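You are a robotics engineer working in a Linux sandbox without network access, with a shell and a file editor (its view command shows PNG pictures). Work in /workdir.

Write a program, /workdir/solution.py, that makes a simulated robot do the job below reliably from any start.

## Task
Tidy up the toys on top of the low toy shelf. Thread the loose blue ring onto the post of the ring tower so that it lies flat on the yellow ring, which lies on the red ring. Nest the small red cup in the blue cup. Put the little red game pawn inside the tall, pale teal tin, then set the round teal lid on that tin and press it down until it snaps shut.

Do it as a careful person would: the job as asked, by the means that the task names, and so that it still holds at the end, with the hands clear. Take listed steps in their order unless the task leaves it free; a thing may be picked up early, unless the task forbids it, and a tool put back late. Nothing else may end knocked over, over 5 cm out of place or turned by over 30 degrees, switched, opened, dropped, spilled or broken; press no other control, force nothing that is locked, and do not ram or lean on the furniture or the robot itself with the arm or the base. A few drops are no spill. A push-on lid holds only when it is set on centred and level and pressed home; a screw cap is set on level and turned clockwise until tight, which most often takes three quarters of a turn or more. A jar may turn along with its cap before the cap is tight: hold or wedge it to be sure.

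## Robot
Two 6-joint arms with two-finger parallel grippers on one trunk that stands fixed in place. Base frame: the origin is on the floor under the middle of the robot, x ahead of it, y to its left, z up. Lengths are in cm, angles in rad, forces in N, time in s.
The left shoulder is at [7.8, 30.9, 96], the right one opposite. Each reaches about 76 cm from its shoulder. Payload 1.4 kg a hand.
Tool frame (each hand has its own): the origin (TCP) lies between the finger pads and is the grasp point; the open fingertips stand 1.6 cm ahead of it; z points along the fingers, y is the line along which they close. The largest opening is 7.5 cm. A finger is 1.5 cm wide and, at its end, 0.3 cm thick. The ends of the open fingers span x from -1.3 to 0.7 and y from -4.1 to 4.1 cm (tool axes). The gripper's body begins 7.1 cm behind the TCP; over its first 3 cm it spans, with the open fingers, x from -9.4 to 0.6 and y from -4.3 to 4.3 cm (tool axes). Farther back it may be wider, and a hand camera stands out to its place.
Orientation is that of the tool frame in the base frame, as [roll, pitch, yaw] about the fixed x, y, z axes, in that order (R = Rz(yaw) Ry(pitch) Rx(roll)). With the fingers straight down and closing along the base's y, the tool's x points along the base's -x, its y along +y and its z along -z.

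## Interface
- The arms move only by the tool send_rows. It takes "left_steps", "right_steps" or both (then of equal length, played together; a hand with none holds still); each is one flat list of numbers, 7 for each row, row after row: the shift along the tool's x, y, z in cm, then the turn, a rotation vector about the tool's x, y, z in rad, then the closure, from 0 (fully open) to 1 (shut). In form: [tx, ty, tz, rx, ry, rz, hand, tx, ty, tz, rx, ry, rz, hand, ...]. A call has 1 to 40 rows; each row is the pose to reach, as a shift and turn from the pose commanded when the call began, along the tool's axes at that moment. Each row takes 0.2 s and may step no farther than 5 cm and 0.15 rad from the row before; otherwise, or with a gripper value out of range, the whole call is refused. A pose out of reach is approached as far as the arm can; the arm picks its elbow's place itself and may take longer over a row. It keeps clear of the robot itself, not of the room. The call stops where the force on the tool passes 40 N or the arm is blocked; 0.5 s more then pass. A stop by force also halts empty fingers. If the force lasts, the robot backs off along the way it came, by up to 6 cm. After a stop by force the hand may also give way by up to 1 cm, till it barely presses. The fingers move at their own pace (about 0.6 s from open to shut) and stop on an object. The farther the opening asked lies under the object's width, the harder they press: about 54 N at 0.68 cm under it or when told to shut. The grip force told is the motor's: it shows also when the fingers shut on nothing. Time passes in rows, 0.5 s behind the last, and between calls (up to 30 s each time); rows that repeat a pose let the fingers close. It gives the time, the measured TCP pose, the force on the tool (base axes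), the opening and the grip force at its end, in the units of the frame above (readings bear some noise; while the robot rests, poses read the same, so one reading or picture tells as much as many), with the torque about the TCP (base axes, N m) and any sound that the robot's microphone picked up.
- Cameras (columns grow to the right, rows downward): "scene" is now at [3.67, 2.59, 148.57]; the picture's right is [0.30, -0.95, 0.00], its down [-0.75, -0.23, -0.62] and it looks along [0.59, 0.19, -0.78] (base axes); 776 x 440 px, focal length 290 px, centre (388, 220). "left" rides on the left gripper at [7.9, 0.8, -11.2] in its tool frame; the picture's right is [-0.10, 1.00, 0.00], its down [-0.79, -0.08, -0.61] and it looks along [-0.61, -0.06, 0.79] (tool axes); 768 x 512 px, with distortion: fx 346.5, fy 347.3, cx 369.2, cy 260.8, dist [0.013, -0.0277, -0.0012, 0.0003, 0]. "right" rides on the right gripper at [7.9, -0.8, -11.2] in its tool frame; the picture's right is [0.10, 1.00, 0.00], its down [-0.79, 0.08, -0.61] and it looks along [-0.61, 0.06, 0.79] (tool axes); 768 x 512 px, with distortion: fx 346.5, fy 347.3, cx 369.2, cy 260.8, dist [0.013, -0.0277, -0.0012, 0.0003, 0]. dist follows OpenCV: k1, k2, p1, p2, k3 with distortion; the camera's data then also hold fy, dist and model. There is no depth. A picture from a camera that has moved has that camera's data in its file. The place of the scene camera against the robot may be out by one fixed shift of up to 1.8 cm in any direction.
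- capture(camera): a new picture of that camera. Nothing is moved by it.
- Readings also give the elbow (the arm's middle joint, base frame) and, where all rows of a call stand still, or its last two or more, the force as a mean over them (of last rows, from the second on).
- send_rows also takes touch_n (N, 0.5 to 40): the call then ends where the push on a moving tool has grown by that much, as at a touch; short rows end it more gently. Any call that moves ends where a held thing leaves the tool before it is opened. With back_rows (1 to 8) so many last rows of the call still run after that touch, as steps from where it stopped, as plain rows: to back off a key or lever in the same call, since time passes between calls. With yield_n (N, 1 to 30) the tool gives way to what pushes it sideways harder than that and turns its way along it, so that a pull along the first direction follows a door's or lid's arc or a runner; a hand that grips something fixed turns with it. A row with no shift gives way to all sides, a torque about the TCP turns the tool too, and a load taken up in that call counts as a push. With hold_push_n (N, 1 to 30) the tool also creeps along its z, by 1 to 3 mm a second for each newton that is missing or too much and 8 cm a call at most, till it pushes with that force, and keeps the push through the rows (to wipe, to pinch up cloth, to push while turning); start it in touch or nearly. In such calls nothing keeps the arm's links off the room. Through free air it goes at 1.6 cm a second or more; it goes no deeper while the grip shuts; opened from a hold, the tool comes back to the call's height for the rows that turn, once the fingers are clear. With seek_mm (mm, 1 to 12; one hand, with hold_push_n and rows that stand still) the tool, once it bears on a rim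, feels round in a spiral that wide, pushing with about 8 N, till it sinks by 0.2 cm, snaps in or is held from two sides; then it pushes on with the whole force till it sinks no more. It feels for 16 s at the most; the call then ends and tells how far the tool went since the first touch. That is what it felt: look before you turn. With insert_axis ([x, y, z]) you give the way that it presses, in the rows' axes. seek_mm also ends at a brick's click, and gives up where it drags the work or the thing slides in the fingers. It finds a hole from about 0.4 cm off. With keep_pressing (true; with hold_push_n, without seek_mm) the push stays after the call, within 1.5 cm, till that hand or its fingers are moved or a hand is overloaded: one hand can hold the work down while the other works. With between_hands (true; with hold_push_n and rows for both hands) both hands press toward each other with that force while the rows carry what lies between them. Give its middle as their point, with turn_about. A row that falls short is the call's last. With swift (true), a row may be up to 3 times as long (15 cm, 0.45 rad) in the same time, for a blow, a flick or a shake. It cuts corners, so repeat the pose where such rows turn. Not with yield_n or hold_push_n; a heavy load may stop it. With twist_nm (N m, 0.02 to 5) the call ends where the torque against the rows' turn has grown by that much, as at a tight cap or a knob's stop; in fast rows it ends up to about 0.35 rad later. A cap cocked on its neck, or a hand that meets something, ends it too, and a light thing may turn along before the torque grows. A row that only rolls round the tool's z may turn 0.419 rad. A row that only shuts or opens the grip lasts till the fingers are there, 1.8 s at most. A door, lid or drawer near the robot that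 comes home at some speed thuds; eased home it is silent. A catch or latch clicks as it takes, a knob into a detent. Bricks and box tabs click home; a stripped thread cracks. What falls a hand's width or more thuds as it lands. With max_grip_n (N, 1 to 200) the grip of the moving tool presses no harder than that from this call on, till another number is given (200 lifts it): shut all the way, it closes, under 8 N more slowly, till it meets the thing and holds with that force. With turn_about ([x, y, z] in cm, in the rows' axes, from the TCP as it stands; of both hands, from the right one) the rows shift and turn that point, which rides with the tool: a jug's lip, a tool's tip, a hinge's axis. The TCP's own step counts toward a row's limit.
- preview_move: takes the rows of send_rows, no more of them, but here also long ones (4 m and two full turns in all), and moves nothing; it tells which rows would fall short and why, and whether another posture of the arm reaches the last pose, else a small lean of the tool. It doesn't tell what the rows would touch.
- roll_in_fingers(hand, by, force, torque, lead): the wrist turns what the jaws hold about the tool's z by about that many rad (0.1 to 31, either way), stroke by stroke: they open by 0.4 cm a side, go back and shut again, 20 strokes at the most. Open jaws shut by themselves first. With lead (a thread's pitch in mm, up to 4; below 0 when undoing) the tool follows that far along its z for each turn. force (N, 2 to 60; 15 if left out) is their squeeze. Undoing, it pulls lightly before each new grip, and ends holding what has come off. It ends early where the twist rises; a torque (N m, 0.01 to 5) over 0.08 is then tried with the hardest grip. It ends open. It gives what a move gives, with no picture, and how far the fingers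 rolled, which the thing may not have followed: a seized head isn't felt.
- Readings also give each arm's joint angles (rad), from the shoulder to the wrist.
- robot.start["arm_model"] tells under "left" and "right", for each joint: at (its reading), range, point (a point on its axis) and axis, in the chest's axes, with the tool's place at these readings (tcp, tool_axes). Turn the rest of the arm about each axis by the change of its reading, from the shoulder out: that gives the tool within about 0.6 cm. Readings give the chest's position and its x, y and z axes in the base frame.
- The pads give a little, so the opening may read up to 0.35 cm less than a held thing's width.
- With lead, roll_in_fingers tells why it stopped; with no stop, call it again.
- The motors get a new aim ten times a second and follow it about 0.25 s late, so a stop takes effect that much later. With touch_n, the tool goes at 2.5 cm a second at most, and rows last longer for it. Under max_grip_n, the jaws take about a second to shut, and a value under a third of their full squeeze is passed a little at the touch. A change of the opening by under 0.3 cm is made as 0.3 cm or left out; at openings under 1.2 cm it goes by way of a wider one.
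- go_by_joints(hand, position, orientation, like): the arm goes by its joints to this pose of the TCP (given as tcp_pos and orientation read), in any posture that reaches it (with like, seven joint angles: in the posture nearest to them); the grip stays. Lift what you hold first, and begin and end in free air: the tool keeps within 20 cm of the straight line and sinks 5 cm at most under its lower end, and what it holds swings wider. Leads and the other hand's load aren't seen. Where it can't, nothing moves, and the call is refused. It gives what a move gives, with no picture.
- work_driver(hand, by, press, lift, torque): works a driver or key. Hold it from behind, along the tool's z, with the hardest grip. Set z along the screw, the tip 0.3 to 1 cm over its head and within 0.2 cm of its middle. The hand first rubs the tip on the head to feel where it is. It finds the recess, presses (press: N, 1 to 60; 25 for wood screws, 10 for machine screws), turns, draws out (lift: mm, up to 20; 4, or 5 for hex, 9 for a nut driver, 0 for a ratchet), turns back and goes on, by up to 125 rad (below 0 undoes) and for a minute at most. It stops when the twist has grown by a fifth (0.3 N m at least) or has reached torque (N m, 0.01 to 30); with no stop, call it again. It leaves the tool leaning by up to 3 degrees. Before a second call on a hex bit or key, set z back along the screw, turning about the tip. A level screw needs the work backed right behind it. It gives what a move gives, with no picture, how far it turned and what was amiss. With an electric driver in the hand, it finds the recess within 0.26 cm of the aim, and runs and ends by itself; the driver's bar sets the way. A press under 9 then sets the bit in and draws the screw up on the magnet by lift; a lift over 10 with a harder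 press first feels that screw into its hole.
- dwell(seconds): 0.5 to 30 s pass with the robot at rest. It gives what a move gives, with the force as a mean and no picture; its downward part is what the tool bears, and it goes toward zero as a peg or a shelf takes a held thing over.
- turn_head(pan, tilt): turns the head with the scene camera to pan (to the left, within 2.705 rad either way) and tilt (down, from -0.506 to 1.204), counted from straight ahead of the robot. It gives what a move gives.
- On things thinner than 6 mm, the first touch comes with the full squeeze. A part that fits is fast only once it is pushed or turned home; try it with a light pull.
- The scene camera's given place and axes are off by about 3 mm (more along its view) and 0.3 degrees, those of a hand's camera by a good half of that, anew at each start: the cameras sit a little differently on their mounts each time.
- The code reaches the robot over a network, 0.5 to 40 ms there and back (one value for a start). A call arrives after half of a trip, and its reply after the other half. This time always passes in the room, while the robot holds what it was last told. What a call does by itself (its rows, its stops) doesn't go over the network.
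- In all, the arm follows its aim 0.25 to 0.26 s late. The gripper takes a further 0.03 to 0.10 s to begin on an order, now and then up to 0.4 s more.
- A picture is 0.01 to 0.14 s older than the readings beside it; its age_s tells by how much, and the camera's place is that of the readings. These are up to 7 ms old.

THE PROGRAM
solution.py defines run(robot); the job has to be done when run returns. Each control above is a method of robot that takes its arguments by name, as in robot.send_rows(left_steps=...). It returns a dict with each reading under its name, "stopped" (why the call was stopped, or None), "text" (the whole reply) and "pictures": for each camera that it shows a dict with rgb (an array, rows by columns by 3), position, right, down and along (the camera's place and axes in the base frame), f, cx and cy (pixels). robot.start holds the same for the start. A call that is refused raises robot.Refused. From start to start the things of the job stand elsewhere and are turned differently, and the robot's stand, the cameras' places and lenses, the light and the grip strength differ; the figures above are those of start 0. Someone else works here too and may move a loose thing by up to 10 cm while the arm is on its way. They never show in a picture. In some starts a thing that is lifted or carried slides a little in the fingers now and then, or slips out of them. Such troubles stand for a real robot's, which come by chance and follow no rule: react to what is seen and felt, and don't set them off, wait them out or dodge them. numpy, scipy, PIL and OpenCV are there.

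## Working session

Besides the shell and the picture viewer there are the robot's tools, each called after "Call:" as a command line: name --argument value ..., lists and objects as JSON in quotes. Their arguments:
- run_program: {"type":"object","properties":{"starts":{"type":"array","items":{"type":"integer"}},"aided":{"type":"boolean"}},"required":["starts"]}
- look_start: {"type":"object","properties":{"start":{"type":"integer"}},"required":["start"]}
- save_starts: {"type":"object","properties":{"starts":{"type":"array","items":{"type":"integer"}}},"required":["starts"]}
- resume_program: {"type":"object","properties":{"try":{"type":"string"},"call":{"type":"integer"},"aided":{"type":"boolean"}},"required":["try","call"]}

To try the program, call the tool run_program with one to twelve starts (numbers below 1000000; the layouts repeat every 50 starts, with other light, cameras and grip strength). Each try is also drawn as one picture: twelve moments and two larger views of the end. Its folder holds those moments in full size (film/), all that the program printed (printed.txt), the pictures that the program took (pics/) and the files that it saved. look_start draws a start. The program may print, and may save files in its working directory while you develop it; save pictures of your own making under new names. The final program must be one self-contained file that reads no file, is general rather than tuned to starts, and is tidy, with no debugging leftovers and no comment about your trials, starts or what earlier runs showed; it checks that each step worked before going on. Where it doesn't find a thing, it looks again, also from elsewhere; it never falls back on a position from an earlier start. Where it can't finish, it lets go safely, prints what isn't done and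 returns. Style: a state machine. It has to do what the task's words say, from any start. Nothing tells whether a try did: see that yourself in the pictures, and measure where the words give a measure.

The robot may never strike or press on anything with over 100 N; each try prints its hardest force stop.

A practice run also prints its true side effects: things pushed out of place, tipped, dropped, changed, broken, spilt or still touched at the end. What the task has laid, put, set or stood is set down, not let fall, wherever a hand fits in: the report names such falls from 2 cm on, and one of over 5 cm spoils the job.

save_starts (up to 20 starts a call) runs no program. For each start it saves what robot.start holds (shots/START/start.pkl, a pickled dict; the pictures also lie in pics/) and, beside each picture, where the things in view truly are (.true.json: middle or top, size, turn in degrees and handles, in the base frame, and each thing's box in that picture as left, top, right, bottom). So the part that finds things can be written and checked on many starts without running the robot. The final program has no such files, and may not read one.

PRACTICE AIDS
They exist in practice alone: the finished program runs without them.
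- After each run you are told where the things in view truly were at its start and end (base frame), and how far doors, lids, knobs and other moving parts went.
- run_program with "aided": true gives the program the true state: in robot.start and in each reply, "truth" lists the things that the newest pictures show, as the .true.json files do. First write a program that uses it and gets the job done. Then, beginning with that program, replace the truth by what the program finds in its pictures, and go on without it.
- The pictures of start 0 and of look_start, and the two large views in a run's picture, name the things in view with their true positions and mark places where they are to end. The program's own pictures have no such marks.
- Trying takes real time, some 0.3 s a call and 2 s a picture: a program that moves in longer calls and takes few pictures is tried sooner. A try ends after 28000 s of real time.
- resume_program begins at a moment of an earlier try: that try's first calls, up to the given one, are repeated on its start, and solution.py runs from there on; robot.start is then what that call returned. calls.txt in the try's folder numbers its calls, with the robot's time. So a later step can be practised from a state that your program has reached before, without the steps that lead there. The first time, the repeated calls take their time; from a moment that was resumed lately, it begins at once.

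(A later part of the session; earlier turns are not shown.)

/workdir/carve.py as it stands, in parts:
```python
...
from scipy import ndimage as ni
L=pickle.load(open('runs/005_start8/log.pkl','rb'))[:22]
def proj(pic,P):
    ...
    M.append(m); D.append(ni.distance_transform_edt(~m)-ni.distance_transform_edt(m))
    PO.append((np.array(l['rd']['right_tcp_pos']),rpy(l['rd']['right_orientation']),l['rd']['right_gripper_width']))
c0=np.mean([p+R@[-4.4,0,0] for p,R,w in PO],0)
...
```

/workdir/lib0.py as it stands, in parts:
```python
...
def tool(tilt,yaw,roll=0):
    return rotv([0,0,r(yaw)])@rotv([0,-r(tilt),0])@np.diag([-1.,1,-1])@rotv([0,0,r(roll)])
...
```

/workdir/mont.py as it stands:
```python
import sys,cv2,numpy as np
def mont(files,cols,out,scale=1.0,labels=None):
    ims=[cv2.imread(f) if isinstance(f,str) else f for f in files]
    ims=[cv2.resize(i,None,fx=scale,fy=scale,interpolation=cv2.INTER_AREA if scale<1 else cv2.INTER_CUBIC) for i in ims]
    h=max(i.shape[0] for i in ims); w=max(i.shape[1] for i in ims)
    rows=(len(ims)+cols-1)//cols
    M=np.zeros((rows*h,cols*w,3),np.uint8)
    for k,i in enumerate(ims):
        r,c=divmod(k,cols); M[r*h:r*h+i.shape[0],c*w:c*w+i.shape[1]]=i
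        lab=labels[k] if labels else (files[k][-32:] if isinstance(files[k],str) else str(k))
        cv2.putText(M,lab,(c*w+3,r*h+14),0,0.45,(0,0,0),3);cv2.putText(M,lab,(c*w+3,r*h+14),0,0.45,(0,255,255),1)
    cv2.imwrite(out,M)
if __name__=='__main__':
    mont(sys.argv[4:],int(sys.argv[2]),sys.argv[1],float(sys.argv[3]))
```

View /workdir/v/a.png

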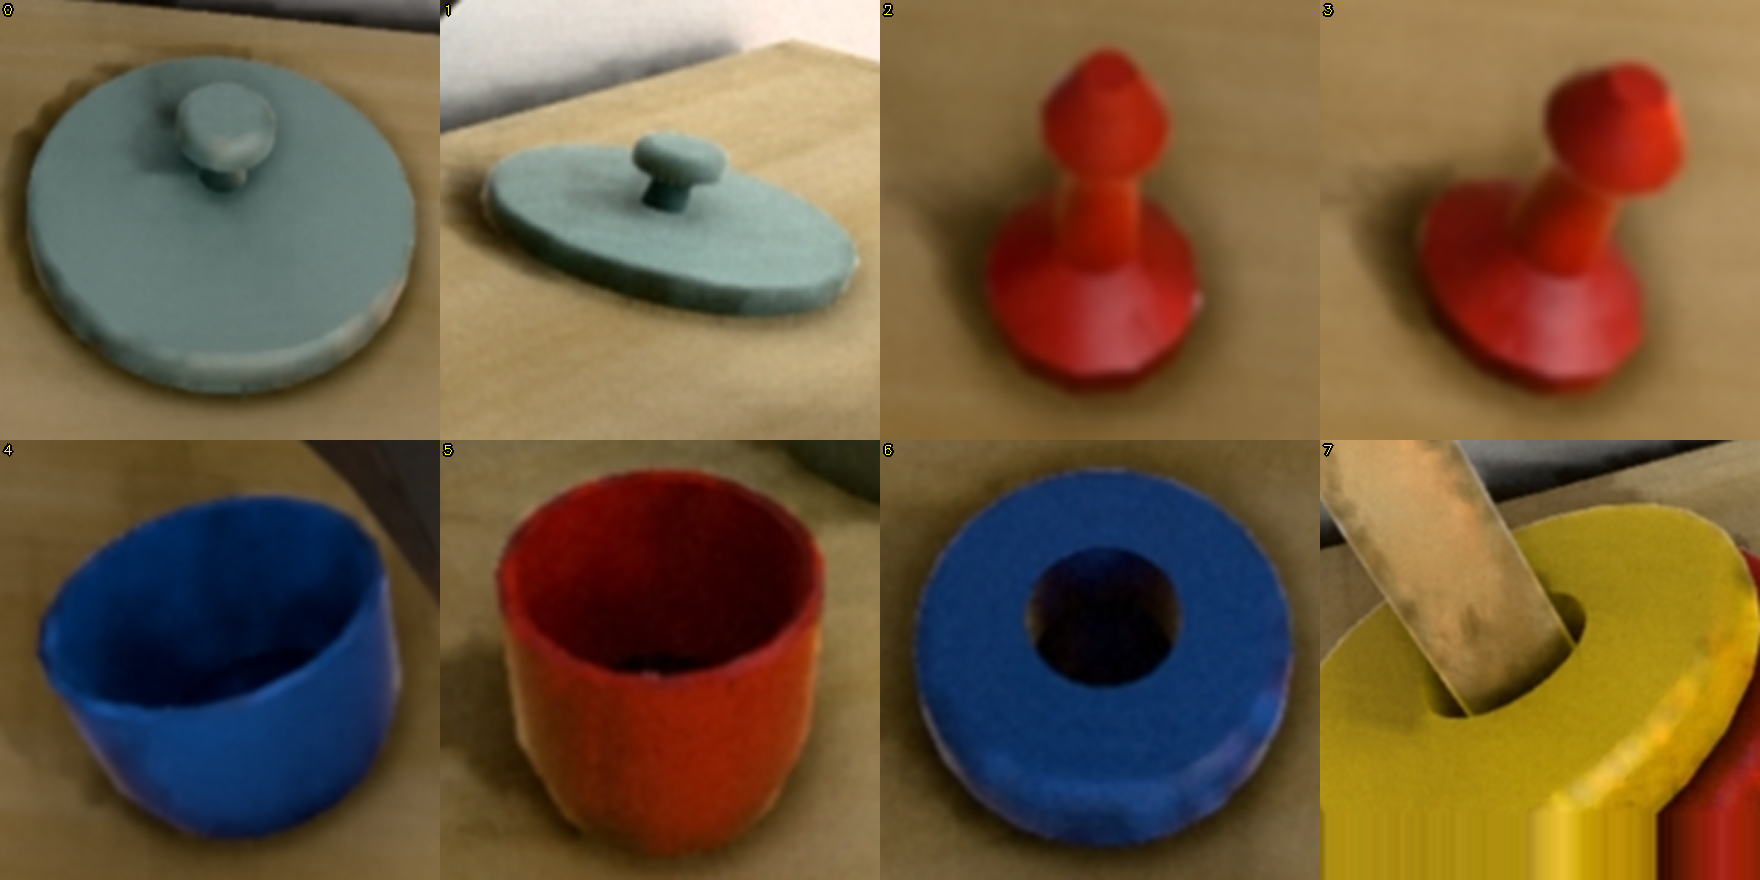

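```bash
mkdir -p /workdir/src && cd /workdir && cat > src/a_base.py <<'E'
"""Tidies the toy shelf: ring on the tower, cup in cup, pawn in the tin, lid on the tin.

Lengths are in cm, angles in rad, poses are 4 x 4 matrices in the base frame.
"""
from dataclasses import dataclass, field

import cv2
import numpy as np
from scipy.spatial.transform import Rotation

UP = np.array([0.0, 0.0, 1.0])
SHELF_TOP = 70.0


# ----------------------------------------------------------------------------- geometry

def turn(vector):
    return cv2.Rodrigues(np.asarray(vector, float))[0]


def turn_vector(matrix):
    return Rotation.from_matrix(matrix).as_rotvec()


def frame(place, axes=None):
    pose = np.eye(4)
    pose[:3, 3] = place
    if axes is not None:
        pose[:3, :3] = axes
    return pose


def inverse(pose):
    axes = pose[:3, :3].T
    return frame(-axes @ pose[:3, 3], axes)


def carry(pose, points):
    return np.asarray(points) @ pose[:3, :3].T + pose[:3, 3]


def shifted(pose, shift):
    return frame(pose[:3, 3] + shift, pose[:3, :3])


def nudged(pose, change):
    """The pose shifted by change[:3] and turned about its origin by change[3:]."""
    return frame(pose[:3, 3] + change[:3], turn(change[3:]) @ pose[:3, :3])


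def change_to(goal, pose):
    """The change that nudges the pose to the goal."""
    return np.r_[goal[:3, 3] - pose[:3, 3], turn_vector(goal[:3, :3] @ pose[:3, :3].T)]


def length(vector):
    return float(np.linalg.norm(vector))


def box_corners(xs, ys, zs):
    return np.array([(x, y, z) for x in xs for y in ys for z in zs], float)

E
cat > src/b_shapes.py <<'E'

# ----------------------------------------------------------------------------- the toys

@dataclass
class Part:
    """A convex solid of revolution, given by (radius, height) pairs, or a flat opening."""
    look: str
    profile: list

    def __post_init__(self):
        self.radii, self.heights = np.array(self.profile, float).T
        self.is_opening = len(self.profile) == 1
        angles = np.linspace(0, 2 * np.pi, 48, endpoint=False)
        self.points = np.vstack([np.c_[r * np.cos(angles), r * np.sin(angles), np.full(48, z)]
                                 for r, z in self.profile])


SHAPES = {
    "ring": [Part("blue", [(2.9, 0), (3.2, 0.35), (3.2, 1.45), (2.9, 1.8)]),
             Part("dark", [(1.25, 1.8)])],
    "tower": [Part("yellow", [(3.6, 3.4), (3.9, 3.75), (3.9, 4.85), (3.6, 5.2)]),
              Part("red", [(4.3, 1.6), (4.6, 1.95), (4.6, 3.05), (4.3, 3.4)]),
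              Part("plain", [(0.95, 5.2), (0.95, 11.8), (0.8, 12.0)]),
              Part(None, [(5.5, 0), (5.5, 1.6)])],
    "red cup": [Part("red", [(1.8, 0), (2.4, 1.5), (2.6, 4.0)])],
    "blue cup": [Part("blue", [(2.1, 0), (2.75, 1.5), (3.0, 4.2)])],
    "pawn": [Part("red", [(1.3, 0), (1.3, 0.3), (0.5, 1.3)]),
             Part("red", [(0.5, 1.3), (0.4, 2.9)]),
             Part("red", [(0.4, 2.9), (0.75, 3.5), (0.3, 4.3)])],
    "tin": [Part("teal", [(5.0, 0), (5.0, 12.8)]),
            Part("dark", [(4.85, 12.8)])],
    "lid": [Part("teal", [(5.2, 0), (5.2, 0.9)]),
            Part("teal", [(1.0, 2.6), (1.2, 2.8), (1.2, 3.2), (1.0, 3.4)]),
            Part(None, [(0.6, 0.9), (0.6, 2.6)])],
}


@dataclass
class Thing:
    """A toy. Its frame lies in the middle of its foot, with z along its axis."""
    name: str
    pose: np.ndarray

    @property
    def parts(self):
        return SHAPES[self.name]

    @property
    def place(self):
        return self.pose[:3, 3]

    @property
    def axis(self):
        return self.pose[:3, 2]

    @property
    def radius(self):
        return max(part.radii.max() for part in self.parts)

    @property
    def height(self):
        return max(part.heights.max() for part in self.parts)

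    def distance(self, points):
        """About how far the points lie outside the thing, taken as solid."""
        local = carry(inverse(self.pose), points)
        out, up = np.hypot(local[..., 0], local[..., 1]), local[..., 2]
        nearest = np.inf
        for part in self.parts:
            if not part.is_opening:
                aside = out - np.interp(up, part.heights, part.radii)
                beyond = np.maximum(part.heights[0] - up, up - part.heights[-1])
                gap = np.where((aside > 0) & (beyond > 0), np.hypot(aside, beyond),
                               np.maximum(aside, beyond))
                nearest = np.minimum(nearest, gap)
        return nearest

E
cat > src/c_vision.py <<'E'

# ----------------------------------------------------------------------------- pictures

LEAST_CONTRAST = {"red": 0.2, "blue": 0.25, "yellow": 0.2, "teal": 0.045, "dark": 0.45, "plain": 0.16}


def likeness(look, colours):
    """How much the colours have of a look, largely regardless of the light's strength."""
    red, green, blue = colours[..., 0], colours[..., 1], colours[..., 2]
    if look == "red":
        return (red - green) / (red + green + 12)
    if look == "blue":
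        return (blue - red) / (blue + red + 12)
    if look == "teal":
        return np.minimum((green - red) / (green + red + 20), 0.12)
    if look == "yellow":
        return (green - blue) / (green + blue + 40) - 2 * np.maximum(likeness("red", colours) - 0.17, 0)
    return -np.log(red + green + blue + 30)


class View:
    """A picture with its camera. blind marks the pixels that the robot itself covers."""

    def __init__(self, picture):
        axes = np.column_stack([picture["right"], picture["down"], picture["along"]])
        self.pose = frame(picture["position"], Rotation.from_matrix(axes).as_matrix())
        self.focal = np.array([picture["f"], picture.get("fy", picture["f"])])
        self.centre = np.array([picture["cx"], picture["cy"]])
        self.distortion = np.array(picture.get("dist", np.zeros(5)), float)
        self.image = np.asarray(picture["rgb"], np.float32)[..., :3]
        self.blind = np.zeros(self.image.shape[:2], np.uint8)

    def project(self, points):
        local = carry(inverse(self.pose), points)
        x, y = (local[..., :2] / np.maximum(local[..., 2:], 0.5)).T
        k1, k2, p1, p2, k3 = self.distortion
        square = np.minimum(x * x + y * y, 2.2)
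        gain = 1 + square * (k1 + square * (k2 + square * k3))
        bent = np.array([x * gain + 2 * p1 * x * y + p2 * (square + 2 * x * x),
                         y * gain + 2 * p2 * x * y + p1 * (square + 2 * y * y)])
        return bent.T * self.focal + self.centre

    def depth(self, points):
        return (points - self.pose[:3, 3]) @ self.pose[:3, 2]

    def on_level(self, pixels, height):
        """Where the rays through the pixels meet the level plane of that height."""
        flat = (np.asarray(pixels, float).reshape(-1, 1, 2) - self.centre) / self.focal
        flat = cv2.undistortPoints(flat, np.eye(3), self.distortion).reshape(-1, 2)
        rays = np.c_[flat, np.ones(len(flat))] @ self.pose[:3, :3].T
        return self.pose[:3, 3] + rays * (height - self.pose[2, 3]) / rays[:, 2:]

    def colours(self, pixels):
        pixels = pixels.astype(np.float32)
        return cv2.remap(self.image, pixels[..., 0], pixels[..., 1], cv2.INTER_LINEAR,
                         borderMode=cv2.BORDER_REPLICATE)

    def shows(self, pixels):
        rows, columns = self.blind.shape
        x, y = np.round(pixels).astype(int).T
        inside = (x > 3) & (x < columns - 4) & (y > 3) & (y < rows - 4)
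        return (inside & (self.blind[np.clip(y, 0, rows - 1), np.clip(x, 0, columns - 1)] == 0)).T

    def paint(self, mask, points, margin=0):
        """Fills the convex hull of the points in the mask."""
        points = points[self.depth(points) > 1]
        if len(points) > 2:
            hull = cv2.convexHull(np.round(self.project(points) * 8).astype(np.int32))
            cv2.fillConvexPoly(mask, hull, 1, shift=3)
            if margin:
                cv2.polylines(mask, [hull], True, 1, 2 * margin, shift=3)


def hidden(eye, points, things):
    """Which of the points have one of the things between them and the eye."""
    covered = np.zeros(len(points), bool)
    reach = np.linalg.norm(points - eye, axis=1)
    rays = (points - eye) / reach[:, None]
    for thing in things:
        middle = thing.place + thing.axis * thing.height / 2 - eye
        along = rays @ middle
        chord = thing.radius ** 2 + thing.height ** 2 / 4 - (middle @ middle - along ** 2)
        half = np.sqrt(np.maximum(chord, 0))
        first, last = along - half, np.minimum(along + half, reach - 0.1)
        near = np.flatnonzero((chord > 0) & (last > first))
        if len(near):
            steps = np.linspace(first[near], last[near], 24).T
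            covered[near] |= (thing.distance(eye + rays[near, None] * steps[..., None]) < -0.05).any(axis=1)
    return covered


def outline(view, thing, part):
    """Points along the part's outline in the picture, and the outward normals there."""
    points = carry(thing.pose, part.points)
    eye = carry(inverse(thing.pose), view.pose[:3, 3])
    if view.depth(points).min() < 1 or (part.is_opening and eye[2] < part.heights[0] + 2):
        return np.zeros((0, 3)), np.zeros((0, 2))
    pixels = view.project(points)
    order = cv2.convexHull(pixels.astype(np.float32), returnPoints=False).ravel()
    order = np.r_[order, order[0]]
    sides = np.diff(pixels[order], axis=0)
    spans = np.linalg.norm(sides, axis=1) + 1e-9
    walked = np.r_[0, np.cumsum(spans)]
    stops = np.linspace(0, walked[-1], int(np.clip(walked[-1] / 4, 16, 100)), endpoint=False) + 0.01
    side = np.searchsorted(walked, stops) - 1
    share = ((stops - walked[side]) / spans[side])[:, None]
    normals = np.c_[sides[side, 1], -sides[side, 0]] / spans[side, None]
    return points[order[side]] * (1 - share) + points[order[side + 1]] * share, normals


def find_edges(view, look, pixels, normals, reach):
    """How far along each normal the edge of that look lies (px), nan where there is none."""
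    offsets = np.arange(-reach - 4, reach + 5)
    lines = pixels[:, None] + normals[:, None] * offsets[:, None]
    across = normals[:, None, ::-1] * [1, -1]
    colours = sum(view.colours(lines + across * k) for k in (-1, 0, 1)) / 3
    inner = (colours[:, 1:-7] + colours[:, 2:-6]) / 2
    outer = (colours[:, 6:-2] + colours[:, 7:-1]) / 2
    if look == "plain":
        contrast = np.linalg.norm(np.log((inner + 15) / (outer + 15)), axis=2)
    else:
        contrast = likeness(look, inner) - likeness(look, outer)
    sharpness = np.linalg.norm(colours[:, 5:-3] - colours[:, 3:-5], axis=2)
    sharpness /= np.linalg.norm(inner - outer, axis=2) + 5
    merit = contrast * np.minimum(sharpness, 1) * (1 - 0.4 * (offsets[4:-4] / reach) ** 2)
    best = np.argmax(np.where(view.shows(lines[:, 4:-4]), merit, -1), axis=1)
    each = np.arange(len(pixels))
    step = inner[each, best] - outer[each, best]
    window = colours[each[:, None], best[:, None] + np.arange(2, 7)] - outer[each, best][:, None]
    filled = np.einsum("nkc,nc->nk", window, step) / ((step ** 2).sum(axis=1)[:, None] + 1e-6)
    found = offsets[best + 4] + np.clip(filled, 0, 1).sum(axis=1) - 2.5
    good = (contrast[each, best] > LEAST_CONTRAST[look]) & (best > 0) & (best < 2 * reach)
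    return np.where(good, found, np.nan)


def measure(view, thing, things, reach):
    """The thing's visible outline points, their normals, and the offsets to the edges found."""
    found = [(np.zeros((0, 3)), np.zeros((0, 2)), np.zeros(0))]
    for part in thing.parts:
        if part.look is None or (part.look == "plain" and reach > 5):
            continue
        points, normals = outline(view, thing, part)
        pixels = view.project(points)
        keep = view.shows(pixels)
        keep[keep] = ~hidden(view.pose[:3, 3], points[keep], things)
        if not part.is_opening:
            backdrop = np.zeros_like(view.blind)
            for other in things:
                for other_part in other.parts:
                    if other_part is not part and other_part.look == part.look:
                        view.paint(backdrop, carry(other.pose, other_part.points))
            x, y = np.round(pixels[keep] + 2 * normals[keep]).astype(int).T
            keep[keep] = backdrop[y, x] == 0
        if keep.any():
            found.append((points[keep], normals[keep],
                          find_edges(view, part.look, pixels[keep], normals[keep], reach)))
    return [np.concatenate(column) for column in zip(*found)]


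@dataclass
class Match:
    """How many outline points of a thing should show, and how many lie on an edge."""
    expected: int = 0
    confirmed: int = 0

    @property
    def share(self):
        return self.confirmed / max(self.expected, 1)


def pixel_slopes(view, points, normals):
    """How fast each point's pixel moves along its normal as the point moves in space."""
    local = carry(inverse(view.pose), points)
    along = normals * view.focal / local[:, 2:]
    return np.c_[along, -(along * local[:, :2]).sum(axis=1) / local[:, 2]] @ view.pose[:3, :3].T


def fit_view(view, things, doubts, camera_doubt, pivot, reaches, held=None):
    """Moves the camera and the things till their outlines lie on the picture's edges.

    doubts gives for each thing to be fitted, and camera_doubt for the camera, how uncertain
    the six parts of its pose are. The camera turns about the pivot; held rides with it.
    Returns the matches by name.
    """
    fitted = [thing for thing in things if thing.name in doubts]
    prior = 1 / np.concatenate([camera_doubt] + [doubts[thing.name] for thing in fitted]) ** 2
    total, pivot, matches = np.zeros(len(prior)), frame(pivot), {}
    for reach in reaches:
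        rows, misses, owners = [np.zeros((0, len(prior)))], [np.zeros(0)], []
        for k, thing in enumerate(fitted):
            points, normals, offsets = measure(view, thing, things, reach)
            matches[thing.name] = Match(len(points))
            seen = np.isfinite(offsets)
            points, slopes = points[seen], pixel_slopes(view, points[seen], normals[seen])
            row = np.zeros((len(points), len(prior)))
            row[:, 6 * k + 6:6 * k + 12] = np.c_[slopes, np.cross(points - thing.place, slopes)]
            if thing is not held:
                row[:, :6] = -np.c_[slopes, np.cross(points - pivot[:3, 3], slopes)]
            rows.append(row)
            misses.append(offsets[seen])
            owners += [thing.name] * len(points)
        rows, misses, step = np.vstack(rows), np.concatenate(misses), np.zeros(len(prior))
        for scale in np.geomspace(reach, max(reach / 6, 0.7), 5):
            weights = 1 / (1 + ((misses - rows @ step) / scale) ** 2) ** 2 / max(scale, 1.2) ** 2
            step = np.linalg.solve((rows.T * weights) @ rows + np.diag(prior),
                                   rows.T @ (weights * misses) - prior * total)
        for name, miss in zip(owners, misses - rows @ step):
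            matches[name].confirmed += int(abs(miss) < 1.6)
        total += step
        for k, thing in enumerate(fitted):
            thing.pose = nudged(thing.pose, step[6 * k + 6:6 * k + 12])
        motion = nudged(pivot, step[:6]) @ inverse(pivot)
        view.pose, pivot = motion @ view.pose, frame(carry(motion, pivot[:3, 3]))
        if held is not None:
            held.pose = motion @ held.pose
    return matches

E
cat > src/d_hand_shape.py <<'E'

# ----------------------------------------------------------------------------- the gripper

# Cuts through a finger in the tool frame: z, least x, greatest x, thickness.
FINGER_CUTS = [(1.6, -0.7, 0.3, 0.25), (0.0, -2.2, 0.4, 0.6), (-2.0, -4.1, 0.4, 1.4),
               (-4.0, -6.7, 0.4, 2.6), (-5.0, -9.3, 0.4, 3.1), (-7.0, -9.4, 0.4, 3.1)]


def gripper_pieces(opening):
    """Convex pieces, by their corners in the tool frame, that make up fingers and slides."""
    pieces = [box_corners((-9.4, 0.6), (-4.4, 4.4), (-5.6, -8.2))]
    for side in (-1, 1):
        cuts = [box_corners((low, high), side * (opening / 2 + np.array([0, thick])), [z])
                for z, low, high, thick in FINGER_CUTS]
        pieces += [np.vstack(pair) for pair in zip(cuts, cuts[1:])]
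    return pieces

E
cat > dev.py <<'E'
import glob,json,pickle,sys
src=''.join(open(f).read() for f in sorted(glob.glob('/workdir/src/*.py')))
open('/workdir/built.py','w').write(src)
from built import *
from mont import mont
np.set_printoptions(precision=2,suppress=True,linewidth=170)
NAMES={('tower ring',6.4):'ring',('tower ring',7.8):'tower',('stacking cup',5.2):'red cup',('stacking cup',6.0):'blue cup',('game pawn',2.6):'pawn',('tea caddy',10.0):'tin',('tea caddy lid',10.4):'lid'}
def truth_things(lst):
    T={}
    for t in lst:
        n=NAMES.get((t['name'],t['size'][0]))
        if n and 'centre' in t: T[n]=np.array([*t['centre'][:2],70. if n=='tower' else t['foot_top_z'][0]])
    return T
def shot_truth(s):
    T={}
    for c in ('scene','left','right'): T.update(truth_things(json.load(open(f'/workdir/shots/{s}/pics/000_{c}.true.json'))['things']))
    return T
def shot(s): return pickle.load(open(f'/workdir/shots/{s}/start.pkl','rb'))
def rdpose(rd,k): return frame(rd[k+'_tcp_pos'],Rotation.from_euler('xyz',rd[k+'_orientation']).as_matrix())
def draw(view,things,scale=2,reach=3):
    im=cv2.resize(np.clip(view.image[...,::-1],0,255).astype(np.uint8),None,fx=scale,fy=scale,interpolation=cv2.INTER_CUBIC)
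    P=lambda p:tuple(np.round((p+0.5)*scale-0.5).astype(int).tolist())
    cs,_=cv2.findContours(cv2.resize(view.blind,None,fx=scale,fy=scale),cv2.RETR_LIST,cv2.CHAIN_APPROX_SIMPLE); cv2.drawContours(im,cs,-1,(255,0,255),1)
    for t in things:
        pts,nor,off=measure(view,t,things,reach)[:3]
        for p,o in zip(view.project(pts),off):
            cv2.circle(im,P(p),1,(0,0,255) if not np.isfinite(o) else (0,255,0) if abs(o)<1 else (0,255,255),-1)
    return im
E
cat > cal1.py <<'E'
from dev import *
import time
L=pickle.load(open('runs/005_start8/log.pkl','rb'))[22:]
T=shot_truth(8); ims=[]
for l in L:
    v=View(l['pic']); tool=rdpose(l['rd'],l['cam']); mount=inverse(tool)@v.pose
    for p in gripper_pieces(l['rd'][l['cam']+'_gripper_width']): v.paint(v.blind,carry(tool,p),4)
    things=[Thing(n,frame(p)) for n,p in T.items()]
    t=time.time()
    m=fit_view(v,things,{n:np.full(6,1e-3) for n in T},np.array([1,1,1,.08,.08,.08]),tool[:3,3],[30,20,12,8,5,3,3])
    ch=change_to(v.pose@inverse(mount),tool)
    print(l['cam'],tool[:3,3],'d',ch[:3],np.degrees(ch[3:]),{n:(x.confirmed,x.expected) for n,x in m.items()},round(time.time()-t,2))
    ims.append(draw(v,things,1))
mont([ims[i] for i in (1,3,7,11)],2,'v/a.png')
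E
python3 cal1.py
```

```text
right [ 42.01 -19.88  84.34] d [0.12 0.35 0.4 ] [-0.06 -2.99  0.27] {'ring': (0, 0), 'tower': (9, 15), 'red cup': (55, 57), 'pawn': (7, 14), 'tin': (33, 45), 'blue cup': (67, 84), 'lid': (78, 83)} 0.07
right [ 47.16 -12.27  86.73] d [-0.08  0.38  0.54] [ 0.01 -3.5  -0.21] {'ring': (0, 0), 'tower': (136, 149), 'red cup': (39, 55), 'pawn': (0, 0), 'tin': (111, 140), 'blue cup': (0, 0), 'lid': (50, 50)} 0.08
right [ 50.3  -21.83  80.56] d [-0.19  0.4   0.54] [-0.36 -3.44 -0.09] {'ring': (0, 0), 'tower': (0, 0), 'red cup': (0, 0), 'pawn': (0, 0), 'tin': (90, 150), 'blue cup': (0, 0), 'lid': (99, 100)} 0.06
right [ 37.21 -25.02  79.54] d [0.17 0.22 0.38] [-0.38 -2.93  0.41] {'ring': (0, 0), 'tower': (0, 0), 'red cup': (54, 54), 'pawn': (45, 48), 'tin': (38, 54), 'blue cup': (53, 86), 'lid': (74, 76)} 0.08
right [ 37.04 -16.01  80.55] d [0.16 0.46 0.38] [ 0.05 -2.88  0.18] {'ring': (0, 0), 'tower': (65, 70), 'red cup': (38, 51), 'pawn': (52, 53), 'tin': (13, 18), 'blue cup': (51, 81), 'lid': (40, 41)} 0.08
right [44.89 -8.3  90.15] d [-0.12  0.47  0.41] [ 0.15 -3.59 -0.07] {'ring': (77, 80), 'tower': (118, 128), 'red cup': (37, 47), 'pawn': (0, 0), 'tin': (129, 155), 'blue cup': (0, 0), 'lid': (45, 46)} 0.08
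right [53.52 -5.09 88.38] d [-0.34  0.64  0.65] [ 0.12 -3.52  0.21] {'ring': (0, 0), 'tower': (142, 184), 'red cup': (50, 56), 'pawn': (0, 0), 'tin': (131, 163), 'blue cup': (0, 0), 'lid': (0, 0)} 0.07
right [43.96  4.27 82.79] d [-0.19  0.65  0.37] [ 0.79 -3.16  0.21] {'ring': (90, 96), 'tower': (84, 88), 'red cup': (42, 62), 'pawn': (0, 0), 'tin': (96, 150), 'blue cup': (0, 0), 'lid': (0, 0)} 0.07
right [ 30.35 -24.84  94.94] d [0.12 0.26 0.29] [-0.46 -3.48  0.54] {'ring': (23, 23), 'tower': (104, 111), 'red cup': (35, 36), 'pawn': (29, 30), 'tin': (29, 29), 'blue cup': (38, 49), 'lid': (47, 54)} 0.08
left [35.44 21.94 90.36] d [-0.02  0.08  0.17] [-0.89 -0.45  0.15] {'ring': (84, 85), 'tower': (118, 133), 'red cup': (15, 22), 'pawn': (0, 0), 'tin': (54, 73), 'blue cup': (15, 23), 'lid': (51, 51)} 0.08
left [38.34 21.92 79.28] d [0.07 0.11 0.06] [-1.05 -0.34 -0.07] {'ring': (121, 121), 'tower': (98, 120), 'red cup': (0, 3), 'pawn': (0, 0), 'tin': (66, 137), 'blue cup': (0, 0), 'lid': (5, 10)} 0.08
left [42.31 21.88 86.62] d [-0.05  0.06  0.12] [-0.85 -0.46 -0.15] {'ring': (59, 63), 'tower': (156, 173), 'red cup': (32, 52), 'pawn': (0, 0), 'tin': (103, 135), 'blue cup': (0, 0), 'lid': (15, 19)} 0.08
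left [49.35 21.93 87.84] d [-0.05  0.09  0.14] [-0.87 -0.5  -0.34] {'ring': (0, 0), 'tower': (158, 189), 'red cup': (37, 68), 'pawn': (0, 0), 'tin': (122, 139), 'blue cup': (0, 0), 'lid': (0, 0)} 0.07
left [48.36  9.16 80.7 ] d [0.02 0.19 0.03] [-0.56 -0.48 -0.09] {'ring': (0, 0), 'tower': (111, 139), 'red cup': (39, 76), 'pawn': (0, 0), 'tin': (54, 61), 'blue cup': (0, 11), 'lid': (75, 80)} 0.08
```

View /workdir/v/a.png

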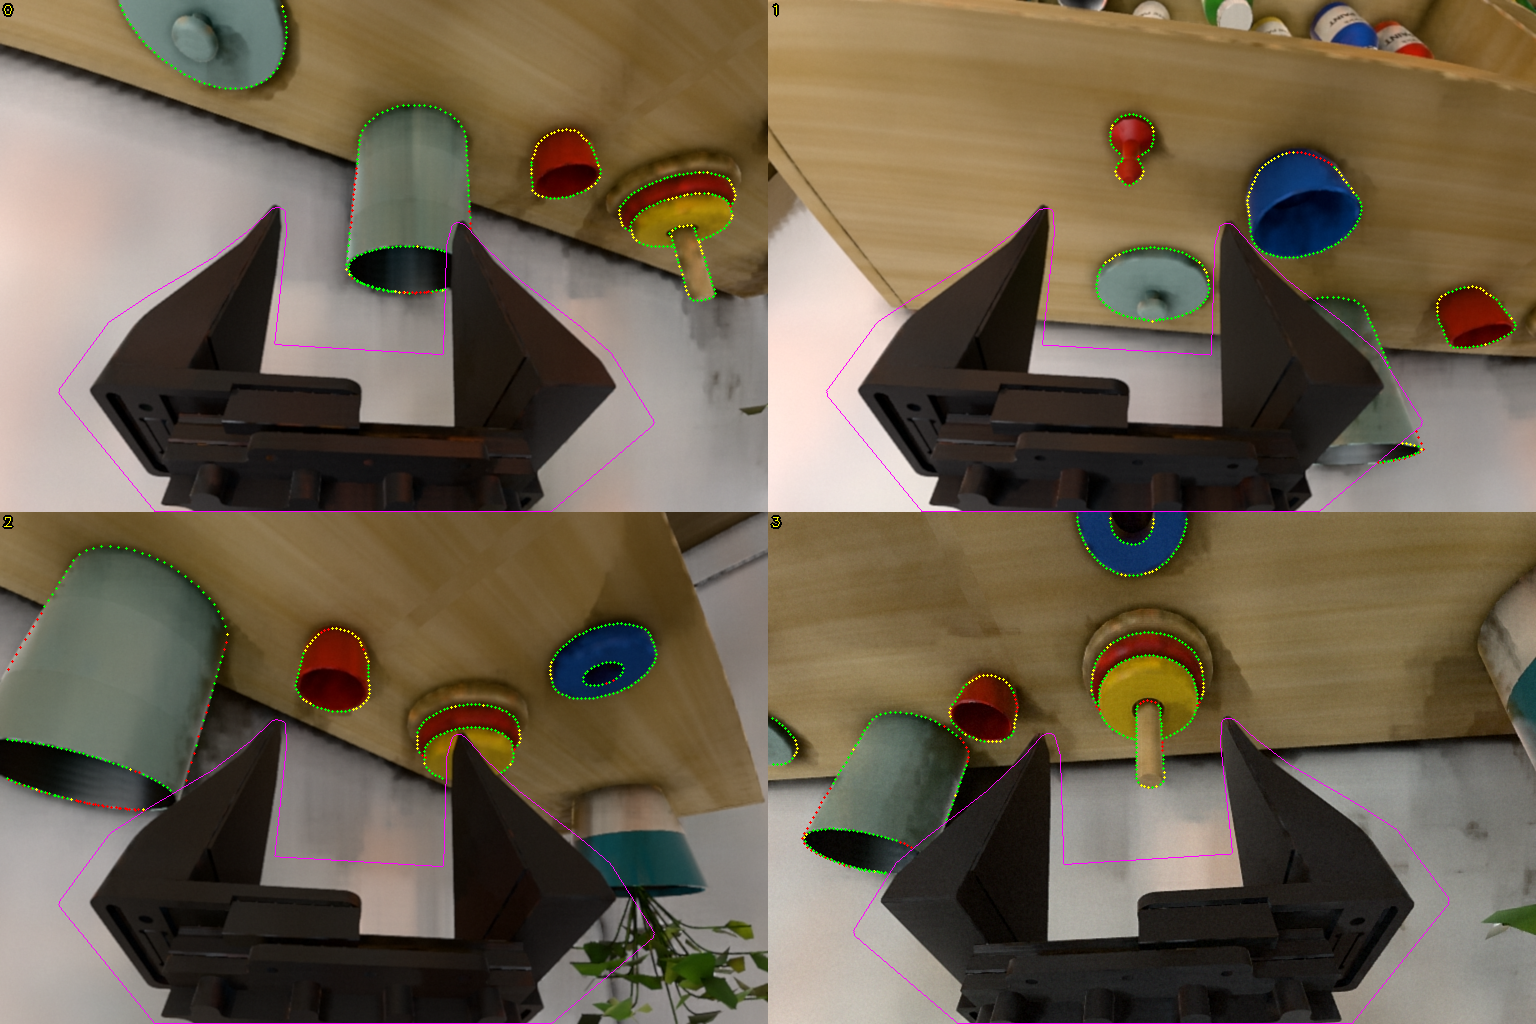

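```bash
cd /workdir && cat > cal2.py <<'E'
from dev import *
import built
from scipy.optimize import least_squares
L=pickle.load(open('runs/005_start8/log.pkl','rb'))[22:]
data=[(l['pic'],l['rd'],l['cam'],shot_truth(8)) for l in L]
for s in range(40):
    d=shot(s)
    for k in ('left','right'): data.append((d['pictures'][k],d,k,shot_truth(s)))
V=[]
for i,(pic,rd,k,T) in enumerate(data):
    v=View(pic); tool=rdpose(rd,k); mount=inverse(tool)@v.pose
    for p in gripper_pieces(rd[k+'_gripper_width']): v.paint(v.blind,carry(tool,p),4)
    things=[Thing(n,frame(p)) for n,p in T.items()]
    m=fit_view(v,things,{n:np.full(6,1e-3) for n in T},np.array([1,1,1,.08,.08,.08]),tool[:3,3],[40,30,20,12,8,5,3,3])
    ch=change_to(v.pose@inverse(mount),tool)
    c=sum(x.confirmed for x in m.values()); e=sum(x.expected for x in m.values())
    if i>=14: print((i-14)//2,k[0],ch[:3],np.degrees(ch[3:]),c,e,end='\n' if k=='right' else '   ')
    if c>0.7*e and c>100: V.append((v,things,tool))
pickle.dump([(v.pose,) for v,_,_ in V],open('tmp.pkl','wb'))
for it in range(3):
  for name,parts in SHAPES.items():
    for j,part in enumerate(parts):
        if part.look is None: continue
        obs=[]
        for v,things,_ in V[:34]:
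            th=[t for t in things if t.name==name]
            if not th: continue
            keep=built.SHAPES[name]
            pts,nor=outline(v,th[0],part); px=v.project(pts); k=v.shows(px)
            k[k]=~hidden(v.pose[:3,3],pts[k],things)
            if k.sum()<5: continue
            off=find_edges(v,part.look,px[k],nor[k],4); ok=np.isfinite(off)
            if ok.sum()>4: obs.append((v,th[0],(px[k]+nor[k]*off[:,None])[ok]))
        p0=np.array(part.profile,float)
        def f(x):
            P=Part(part.look,x.reshape(-1,2).tolist()); r=[]
            for v,t,q in obs:
                h=cv2.convexHull(v.project(carry(t.pose,P.points)).astype(np.float32))[:,0].astype(float)
                e=np.roll(h,-1,0)-h; n=np.c_[e[:,1],-e[:,0]]/np.linalg.norm(e,axis=1)[:,None]
                r.append(((q[:,None]-h)*n).sum(2).max(1))
            return np.concatenate(r+[(x-p0.ravel())*3])
        s=least_squares(f,p0.ravel()+1e-3,loss='cauchy',f_scale=0.7,diff_step=None,x_scale=0.1,jac=lambda x:np.array([(f(x+d)-f(x-d))/0.02 for d in np.eye(len(x))*0.01]).T,max_nfev=12)
        if it==2: print(name,part.look,np.round(s.x.reshape(-1,2),2).tolist(),len(s.fun),np.median(np.abs(f(p0.ravel()))).round(2),np.median(np.abs(s.fun)).round(2))
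        if name in('red cup','blue cup','pawn','ring') and it<2:
            x=s.x.reshape(-1,2); x[:,1]=np.sort(x[:,1]); parts[j]=Part(part.look,x.tolist())
  for v,things,tool in V[:34]:
    fit_view(v,things,{t.name:np.full(6,1e-3) for t in things},np.array([1,1,1,.08,.08,.08]),tool[:3,3],[3,3])
E
time python3 cal2.py
```

```text
0 l [0.27 0.24 0.23] [0.17 0.8  3.01] 184 202   0 r [-0.01  1.01 -0.23] [ 1.25 -5.92 -2.08] 195 205
1 l [ 0.   -0.26  0.07] [-1.2   0.56  0.84] 224 265   1 r [ 0.47 -0.72 -0.03] [-1.92  1.51  0.79] 217 237
2 l [ 0.03  0.14 -0.57] [-1.77 -2.62  2.72] 211 244   2 r [ 0.08  0.09 -0.09] [ 0.76  0.36 -1.94] 219 230
3 l [-0.24  0.16 -0.09] [ 1.39 -0.65 -1.25] 209 228   3 r [-0.03  0.23  0.2 ] [-1.26 -2.78  0.65] 207 217
4 l [-0.37 -0.39  0.23] [-0.69 -1.66  1.62] 213 238   4 r [-0.15  0.47 -0.36] [ 0.76 -1.65 -0.6 ] 216 223
5 l [-0.18  0.9   0.37] [ 1.41 -3.36  3.36] 177 195   5 r [ 0.65 -0.03 -0.06] [-0.97 -1.89  2.78] 189 203
6 l [0.06 0.83 0.58] [ 2.09  3.4  -1.27] 210 225   6 r [0.04 0.37 0.3 ] [ 1.33  0.88 -0.74] 172 173
7 l [-0.42  0.36  0.46] [ 2.78 -1.48 -3.27] 219 249   7 r [ 0.41  0.15 -0.09] [-0.19 -2.92 -2.26] 302 324
8 l [-0.   -0.32  0.27] [-0.72  0.08  0.34] 276 302   8 r [ 0.18  0.47 -0.03] [ 0.28 -3.48  0.64] 302 329
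9 l [ 0.03  0.36 -0.04] [-1.32 -2.77 -0.77] 153 166   9 r [-0.4   0.79  0.35] [ 1.98 -1.5   0.31] 178 184
10 l [-0.12  1.17 -0.11] [2.69 1.66 3.97] 157 166   10 r [-0.46 -0.28 -0.15] [ 1.97  0.38 -0.59] 105 106
11 l [-0.34 -0.51  0.64] [-1.57  0.6   0.79] 238 253   11 r [ 0.74 -0.23 -0.15] [-4.23 -0.45  0.42] 284 304
12 l [-0.13  0.19  0.54] [-1.39 -0.65 -4.8 ] 148 150   12 r [ 0.96 -0.7  -0.15] [-4.74 -1.71  3.88] 154 165
13 l [0.35 0.28 0.46] [ 3.36  0.74 -3.26] 267 319   13 r [ 0.14 -0.   -0.16] [-0.19 -0.04  3.11] 311 342
14 l [-0.47  0.73  0.23] [ 0.28  1.61 -0.68] 112 116   14 r [-0.14 -0.4   0.34] [-1.38  2.2   0.34] 194 196
15 l [ 0.13 -0.06  0.14] [-3.84 -4.14 -0.35] 324 359   15 r [ 0.54 -0.64 -0.03] [-3.21  1.66 -4.37] 335 360
16 l [-0.11 -0.12 -0.05] [ 1.07 -0.44  2.65] 256 279   16 r [-0.43  0.55  0.1 ] [ 1.27 -4.12  0.99] 326 375
17 l [ 0.12 -0.11 -0.31] [-0.65  1.44  0.06] 150 165   17 r [ 0.43 -0.52 -0.26] [-2.3   0.05  2.44] 178 185
18 l [-0.    1.68 -0.04] [ 3.45  3.04 -1.04] 173 187   18 r [ 0.36 -0.36  0.12] [-0.57  0.96 -1.76] 302 317
19 l [-0.1   0.13  0.21] [ 0.06 -1.23  1.71] 137 151   19 r [ 0.07 -0.38  0.2 ] [-0.55  1.41 -3.97] 128 132
20 l [-0.15  0.02  0.53] [-0.55 -1.1  -1.57] 274 297   20 r [0.31 0.06 0.09] [-0.5  -0.78  2.62] 364 387
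21 l [-0.03 -0.1   0.49] [1.05 1.4  1.08] 210 220   21 r [-0.15  0.57  0.35] [ 2.27 -1.38  1.46] 330 352
22 l [-0.33 -0.45  0.27] [ 0.94 -1.92  3.87] 236 251   22 r [0.1  0.38 0.13] [-1.63 -3.55 -1.5 ] 328 358
23 l [-0.13 -0.14  0.01] [-1.18 -0.75  1.64] 121 133   23 r [-0.35  0.44  0.2 ] [ 1.97 -1.49  0.81] 133 138
24 l [ 0.17 -0.19 -0.53] [-1.22  0.08 -0.7 ] 226 253   24 r [ 0.33 -0.59  0.18] [-2.4   1.41  0.81] 206 208
25 l [-0.12  0.38 -0.42] [ 2.58  2.12 -0.37] 167 176   25 r [-0.27  0.7   0.51] [ 2.55 -1.06 -1.92] 128 130
26 l [ 0.12 -0.31 -0.3 ] [ 0.67  0.4  -1.48] 174 184   26 r [ 0.01  0.23 -0.17] [ 1.35 -1.84 -0.72] 357 380
27 l [ 0.24  0.39 -0.22] [ 1.76 -0.14  1.43] 190 206   27 r [-0.3  -0.32  0.29] [0.23 1.39 1.36] 219 225
28 l [ 0.03 -0.59  0.41] [-1.93  0.81  3.32] 264 293   28 r [0.18 0.27 0.03] [ 0.34 -1.52 -2.97] 264 280
29 l [-0.08  0.02  0.13] [-0.09  0.73  0.21] 198 209   29 r [ 0.54 -0.88 -0.24] [-2.61  4.41  2.28] 154 158
30 l [0.3  0.27 0.23] [ 0.52  2.51 -1.91] 276 296   30 r [-0.1   0.65 -0.11] [-0.39 -3.02 -0.07] 350 387
31 l [-0.31  0.96 -0.52] [ 2.24 -2.26 -1.12] 149 173   31 r [ 0.1   0.47 -0.19] [ 3.09 -1.7  -0.48] 180 194
32 l [-0.19 -0.27  0.22] [-0.4  -0.84 -0.21] 206 216   32 r [-0.1   0.21 -0.52] [ 1.12 -2.07  0.78] 219 234
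33 l [-0.1  -0.37  0.41] [-0.49  0.74 -2.41] 180 198   33 r [ 0.36 -0.52 -0.07] [-2.97  0.19 -1.1 ] 240 252
34 l [ 0.03 -0.21  0.38] [-0.98 -1.14  1.9 ] 231 261   34 r [ 0.19 -0.29  0.07] [-0.26  1.95  0.06] 218 233
35 l [-0.16  0.77 -0.27] [1.37 2.18 2.08] 156 162   35 r [-0.3  -0.25  0.08] [-0.81  0.43  2.59] 182 190
36 l [ 0.08 -0.19  0.4 ] [-1.53  1.24  4.94] 262 328   36 r [-0.05  0.44  0.19] [ 1.52 -3.07  0.9 ] 342 365
37 l [-0.27  0.83 -0.09] [1.58 2.43 2.5 ] 210 219   37 r [ 0.65 -0.54 -0.33] [-2.64 -0.84  2.99] 149 168
38 l [-0.11  0.64  0.39] [1.69 3.94 2.75] 209 225   38 r [0.24 0.19 0.02] [-2.93 -3.34 -3.85] 347 367
39 l [ 0.06  0.35 -0.46] [ 1.32 -1.36  1.1 ] 176 183   39 r [ 0.19 -0.46 -0.47] [-3.77  0.23  4.79] 137 137
ring blue [[3.07, 0.18], [3.2, 0.43], [3.17, 1.41], [3.02, 1.67]] 1014 0.08 0.08
ring dark [[1.25, 1.81]] 419 0.12 0.12
tower yellow [[3.78, 3.57], [3.91, 3.79], [3.89, 4.79], [3.7, 5.07]] 923 0.23 0.17
tower red [[4.27, 1.64], [4.48, 1.81], [4.53, 2.97], [4.29, 3.43]] 754 0.38 0.23
tower plain [[0.92, 4.95], [0.93, 8.41], [0.89, 11.97]] 596 0.55 0.43
red cup red [[1.98, -0.12], [2.35, 0.88], [2.53, 3.97]] 905 0.27 0.25
blue cup blue [[2.32, -0.04], [2.82, 1.28], [2.95, 4.21]] 1016 0.19 0.17
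pawn red [[1.25, -0.03], [1.28, 0.45], [0.48, 1.28]] 266 0.17 0.17
pawn red [[0.44, 1.05], [0.36, 2.9]] 44 0.24 0.24
pawn red [[0.58, 3.19], [0.69, 3.46], [0.27, 4.34]] 227 0.17 0.18
tin teal [[5.02, -0.01], [5.01, 12.73]] 1374 0.36 0.28
tin dark [[4.85, 12.81]] 813 0.26 0.26
lid teal [[5.15, 0.01], [5.18, 0.93]] 786 0.32 0.27
lid teal [[1.0, 2.6], [1.25, 2.79], [1.22, 3.18], [0.98, 3.28]] 34 0.64 0.19
real	0m19.408s
user	0m19.276s
sys	0m0.623s
```

```bash
cd /workdir && python3 - <<'E'
import re
s=open('src/b_shapes.py').read()
s=s.replace('[(1.8, 0), (2.4, 1.5), (2.6, 4.0)]','[(2.03, 0), (2.38, 1.0), (2.54, 4.0)]').replace('[(2.1, 0), (2.75, 1.5), (3.0, 4.2)]','[(2.33, 0), (2.82, 1.3), (2.95, 4.2)]')
s=s.replace('[(4.3, 1.6), (4.6, 1.95), (4.6, 3.05), (4.3, 3.4)]','[(4.3, 1.6), (4.55, 1.95), (4.55, 3.05), (4.3, 3.4)]').replace('[(0.95, 5.2), (0.95, 11.8), (0.8, 12.0)]','[(0.92, 5.2), (0.92, 12.0)]')
s=s.replace('[(1.3, 0), (1.3, 0.3), (0.5, 1.3)]','[(1.27, 0), (1.27, 0.45), (0.46, 1.3)]').replace('[(0.5, 1.3), (0.4, 2.9)]','[(0.45, 1.3), (0.36, 2.9)]').replace('[(0.4, 2.9), (0.75, 3.5), (0.3, 4.3)]','[(0.4, 2.9), (0.7, 3.45), (0.28, 4.3)]')
s=s.replace('[(5.2, 0), (5.2, 0.9)]','[(5.17, 0), (5.17, 0.92)]').replace('[(1.0, 2.6), (1.2, 2.8), (1.2, 3.2), (1.0, 3.4)]','[(1.0, 2.6), (1.23, 2.8), (1.23, 3.15), (0.95, 3.35)]')
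open('src/b_shapes.py','w').write(s)
E
cat > cal3.py <<'E'
from dev import *
from scipy import ndimage as ni
res={'left':[],'right':[]}
def ray_plane(v,px,tool,axis,val):
    c=carry(inverse(tool),v.pose[:3,3]); p=carry(inverse(tool),v.on_level(px,70.))
    d=p-c; return c+d*((val-c[axis])/d[:,axis])[:,None]
ims=[]
for k in res:
  for s in range(40):
    d=shot(s); v=View(d['pictures'][k]); tool=rdpose(d,k)
    g=cv2.GaussianBlur(v.image,(0,0),0.7)
    m=(g[...,0]<75)&(g[...,1]<70)&(g.max(2)-g.min(2)<28)
    m=ni.binary_opening(m,iterations=1); lab,n=ni.label(m); m=lab==lab[480,380]
    out=[]
    for x0,x1 in ((255,300),(440,485)):
        ys,xs=np.nonzero(m[185:260,x0:x1]); top=ys<ys.min()+4; out.append((xs[top].mean()+x0,ys.min()+185-.5))
    P=ray_plane(v,np.array(out),tool,2,1.6); res[k].append(P[:,:2].ravel())
    if s<2:
        im=v.image[...,::-1]*2; im=np.clip(im,0,255).astype(np.uint8); ims.append(im[190:400,200:540])
  r=np.array(res[k]); print(k,np.median(r,0),1.48*np.median(np.abs(r-np.median(r,0)),0)); print(np.sort((r[:,0]+r[:,2])/2),np.sort((r[:,1]+r[:,3])/2),np.sort(r[:,3]-r[:,1]),sep='\n')
mont(ims,2,'v/a.png',2)
E
python3 cal3.py
```

```text
Traceback (most recent call last):
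  File "/workdir/cal3.py", line 16, in <module>
    ys,xs=np.nonzero(m[185:260,x0:x1]); top=ys<ys.min()+4; out.append((xs[top].mean()+x0,ys.min()+185-.5))
                                               ~~~~~~^^
ValueError: zero-size array to reduction operation minimum which has no identity
```

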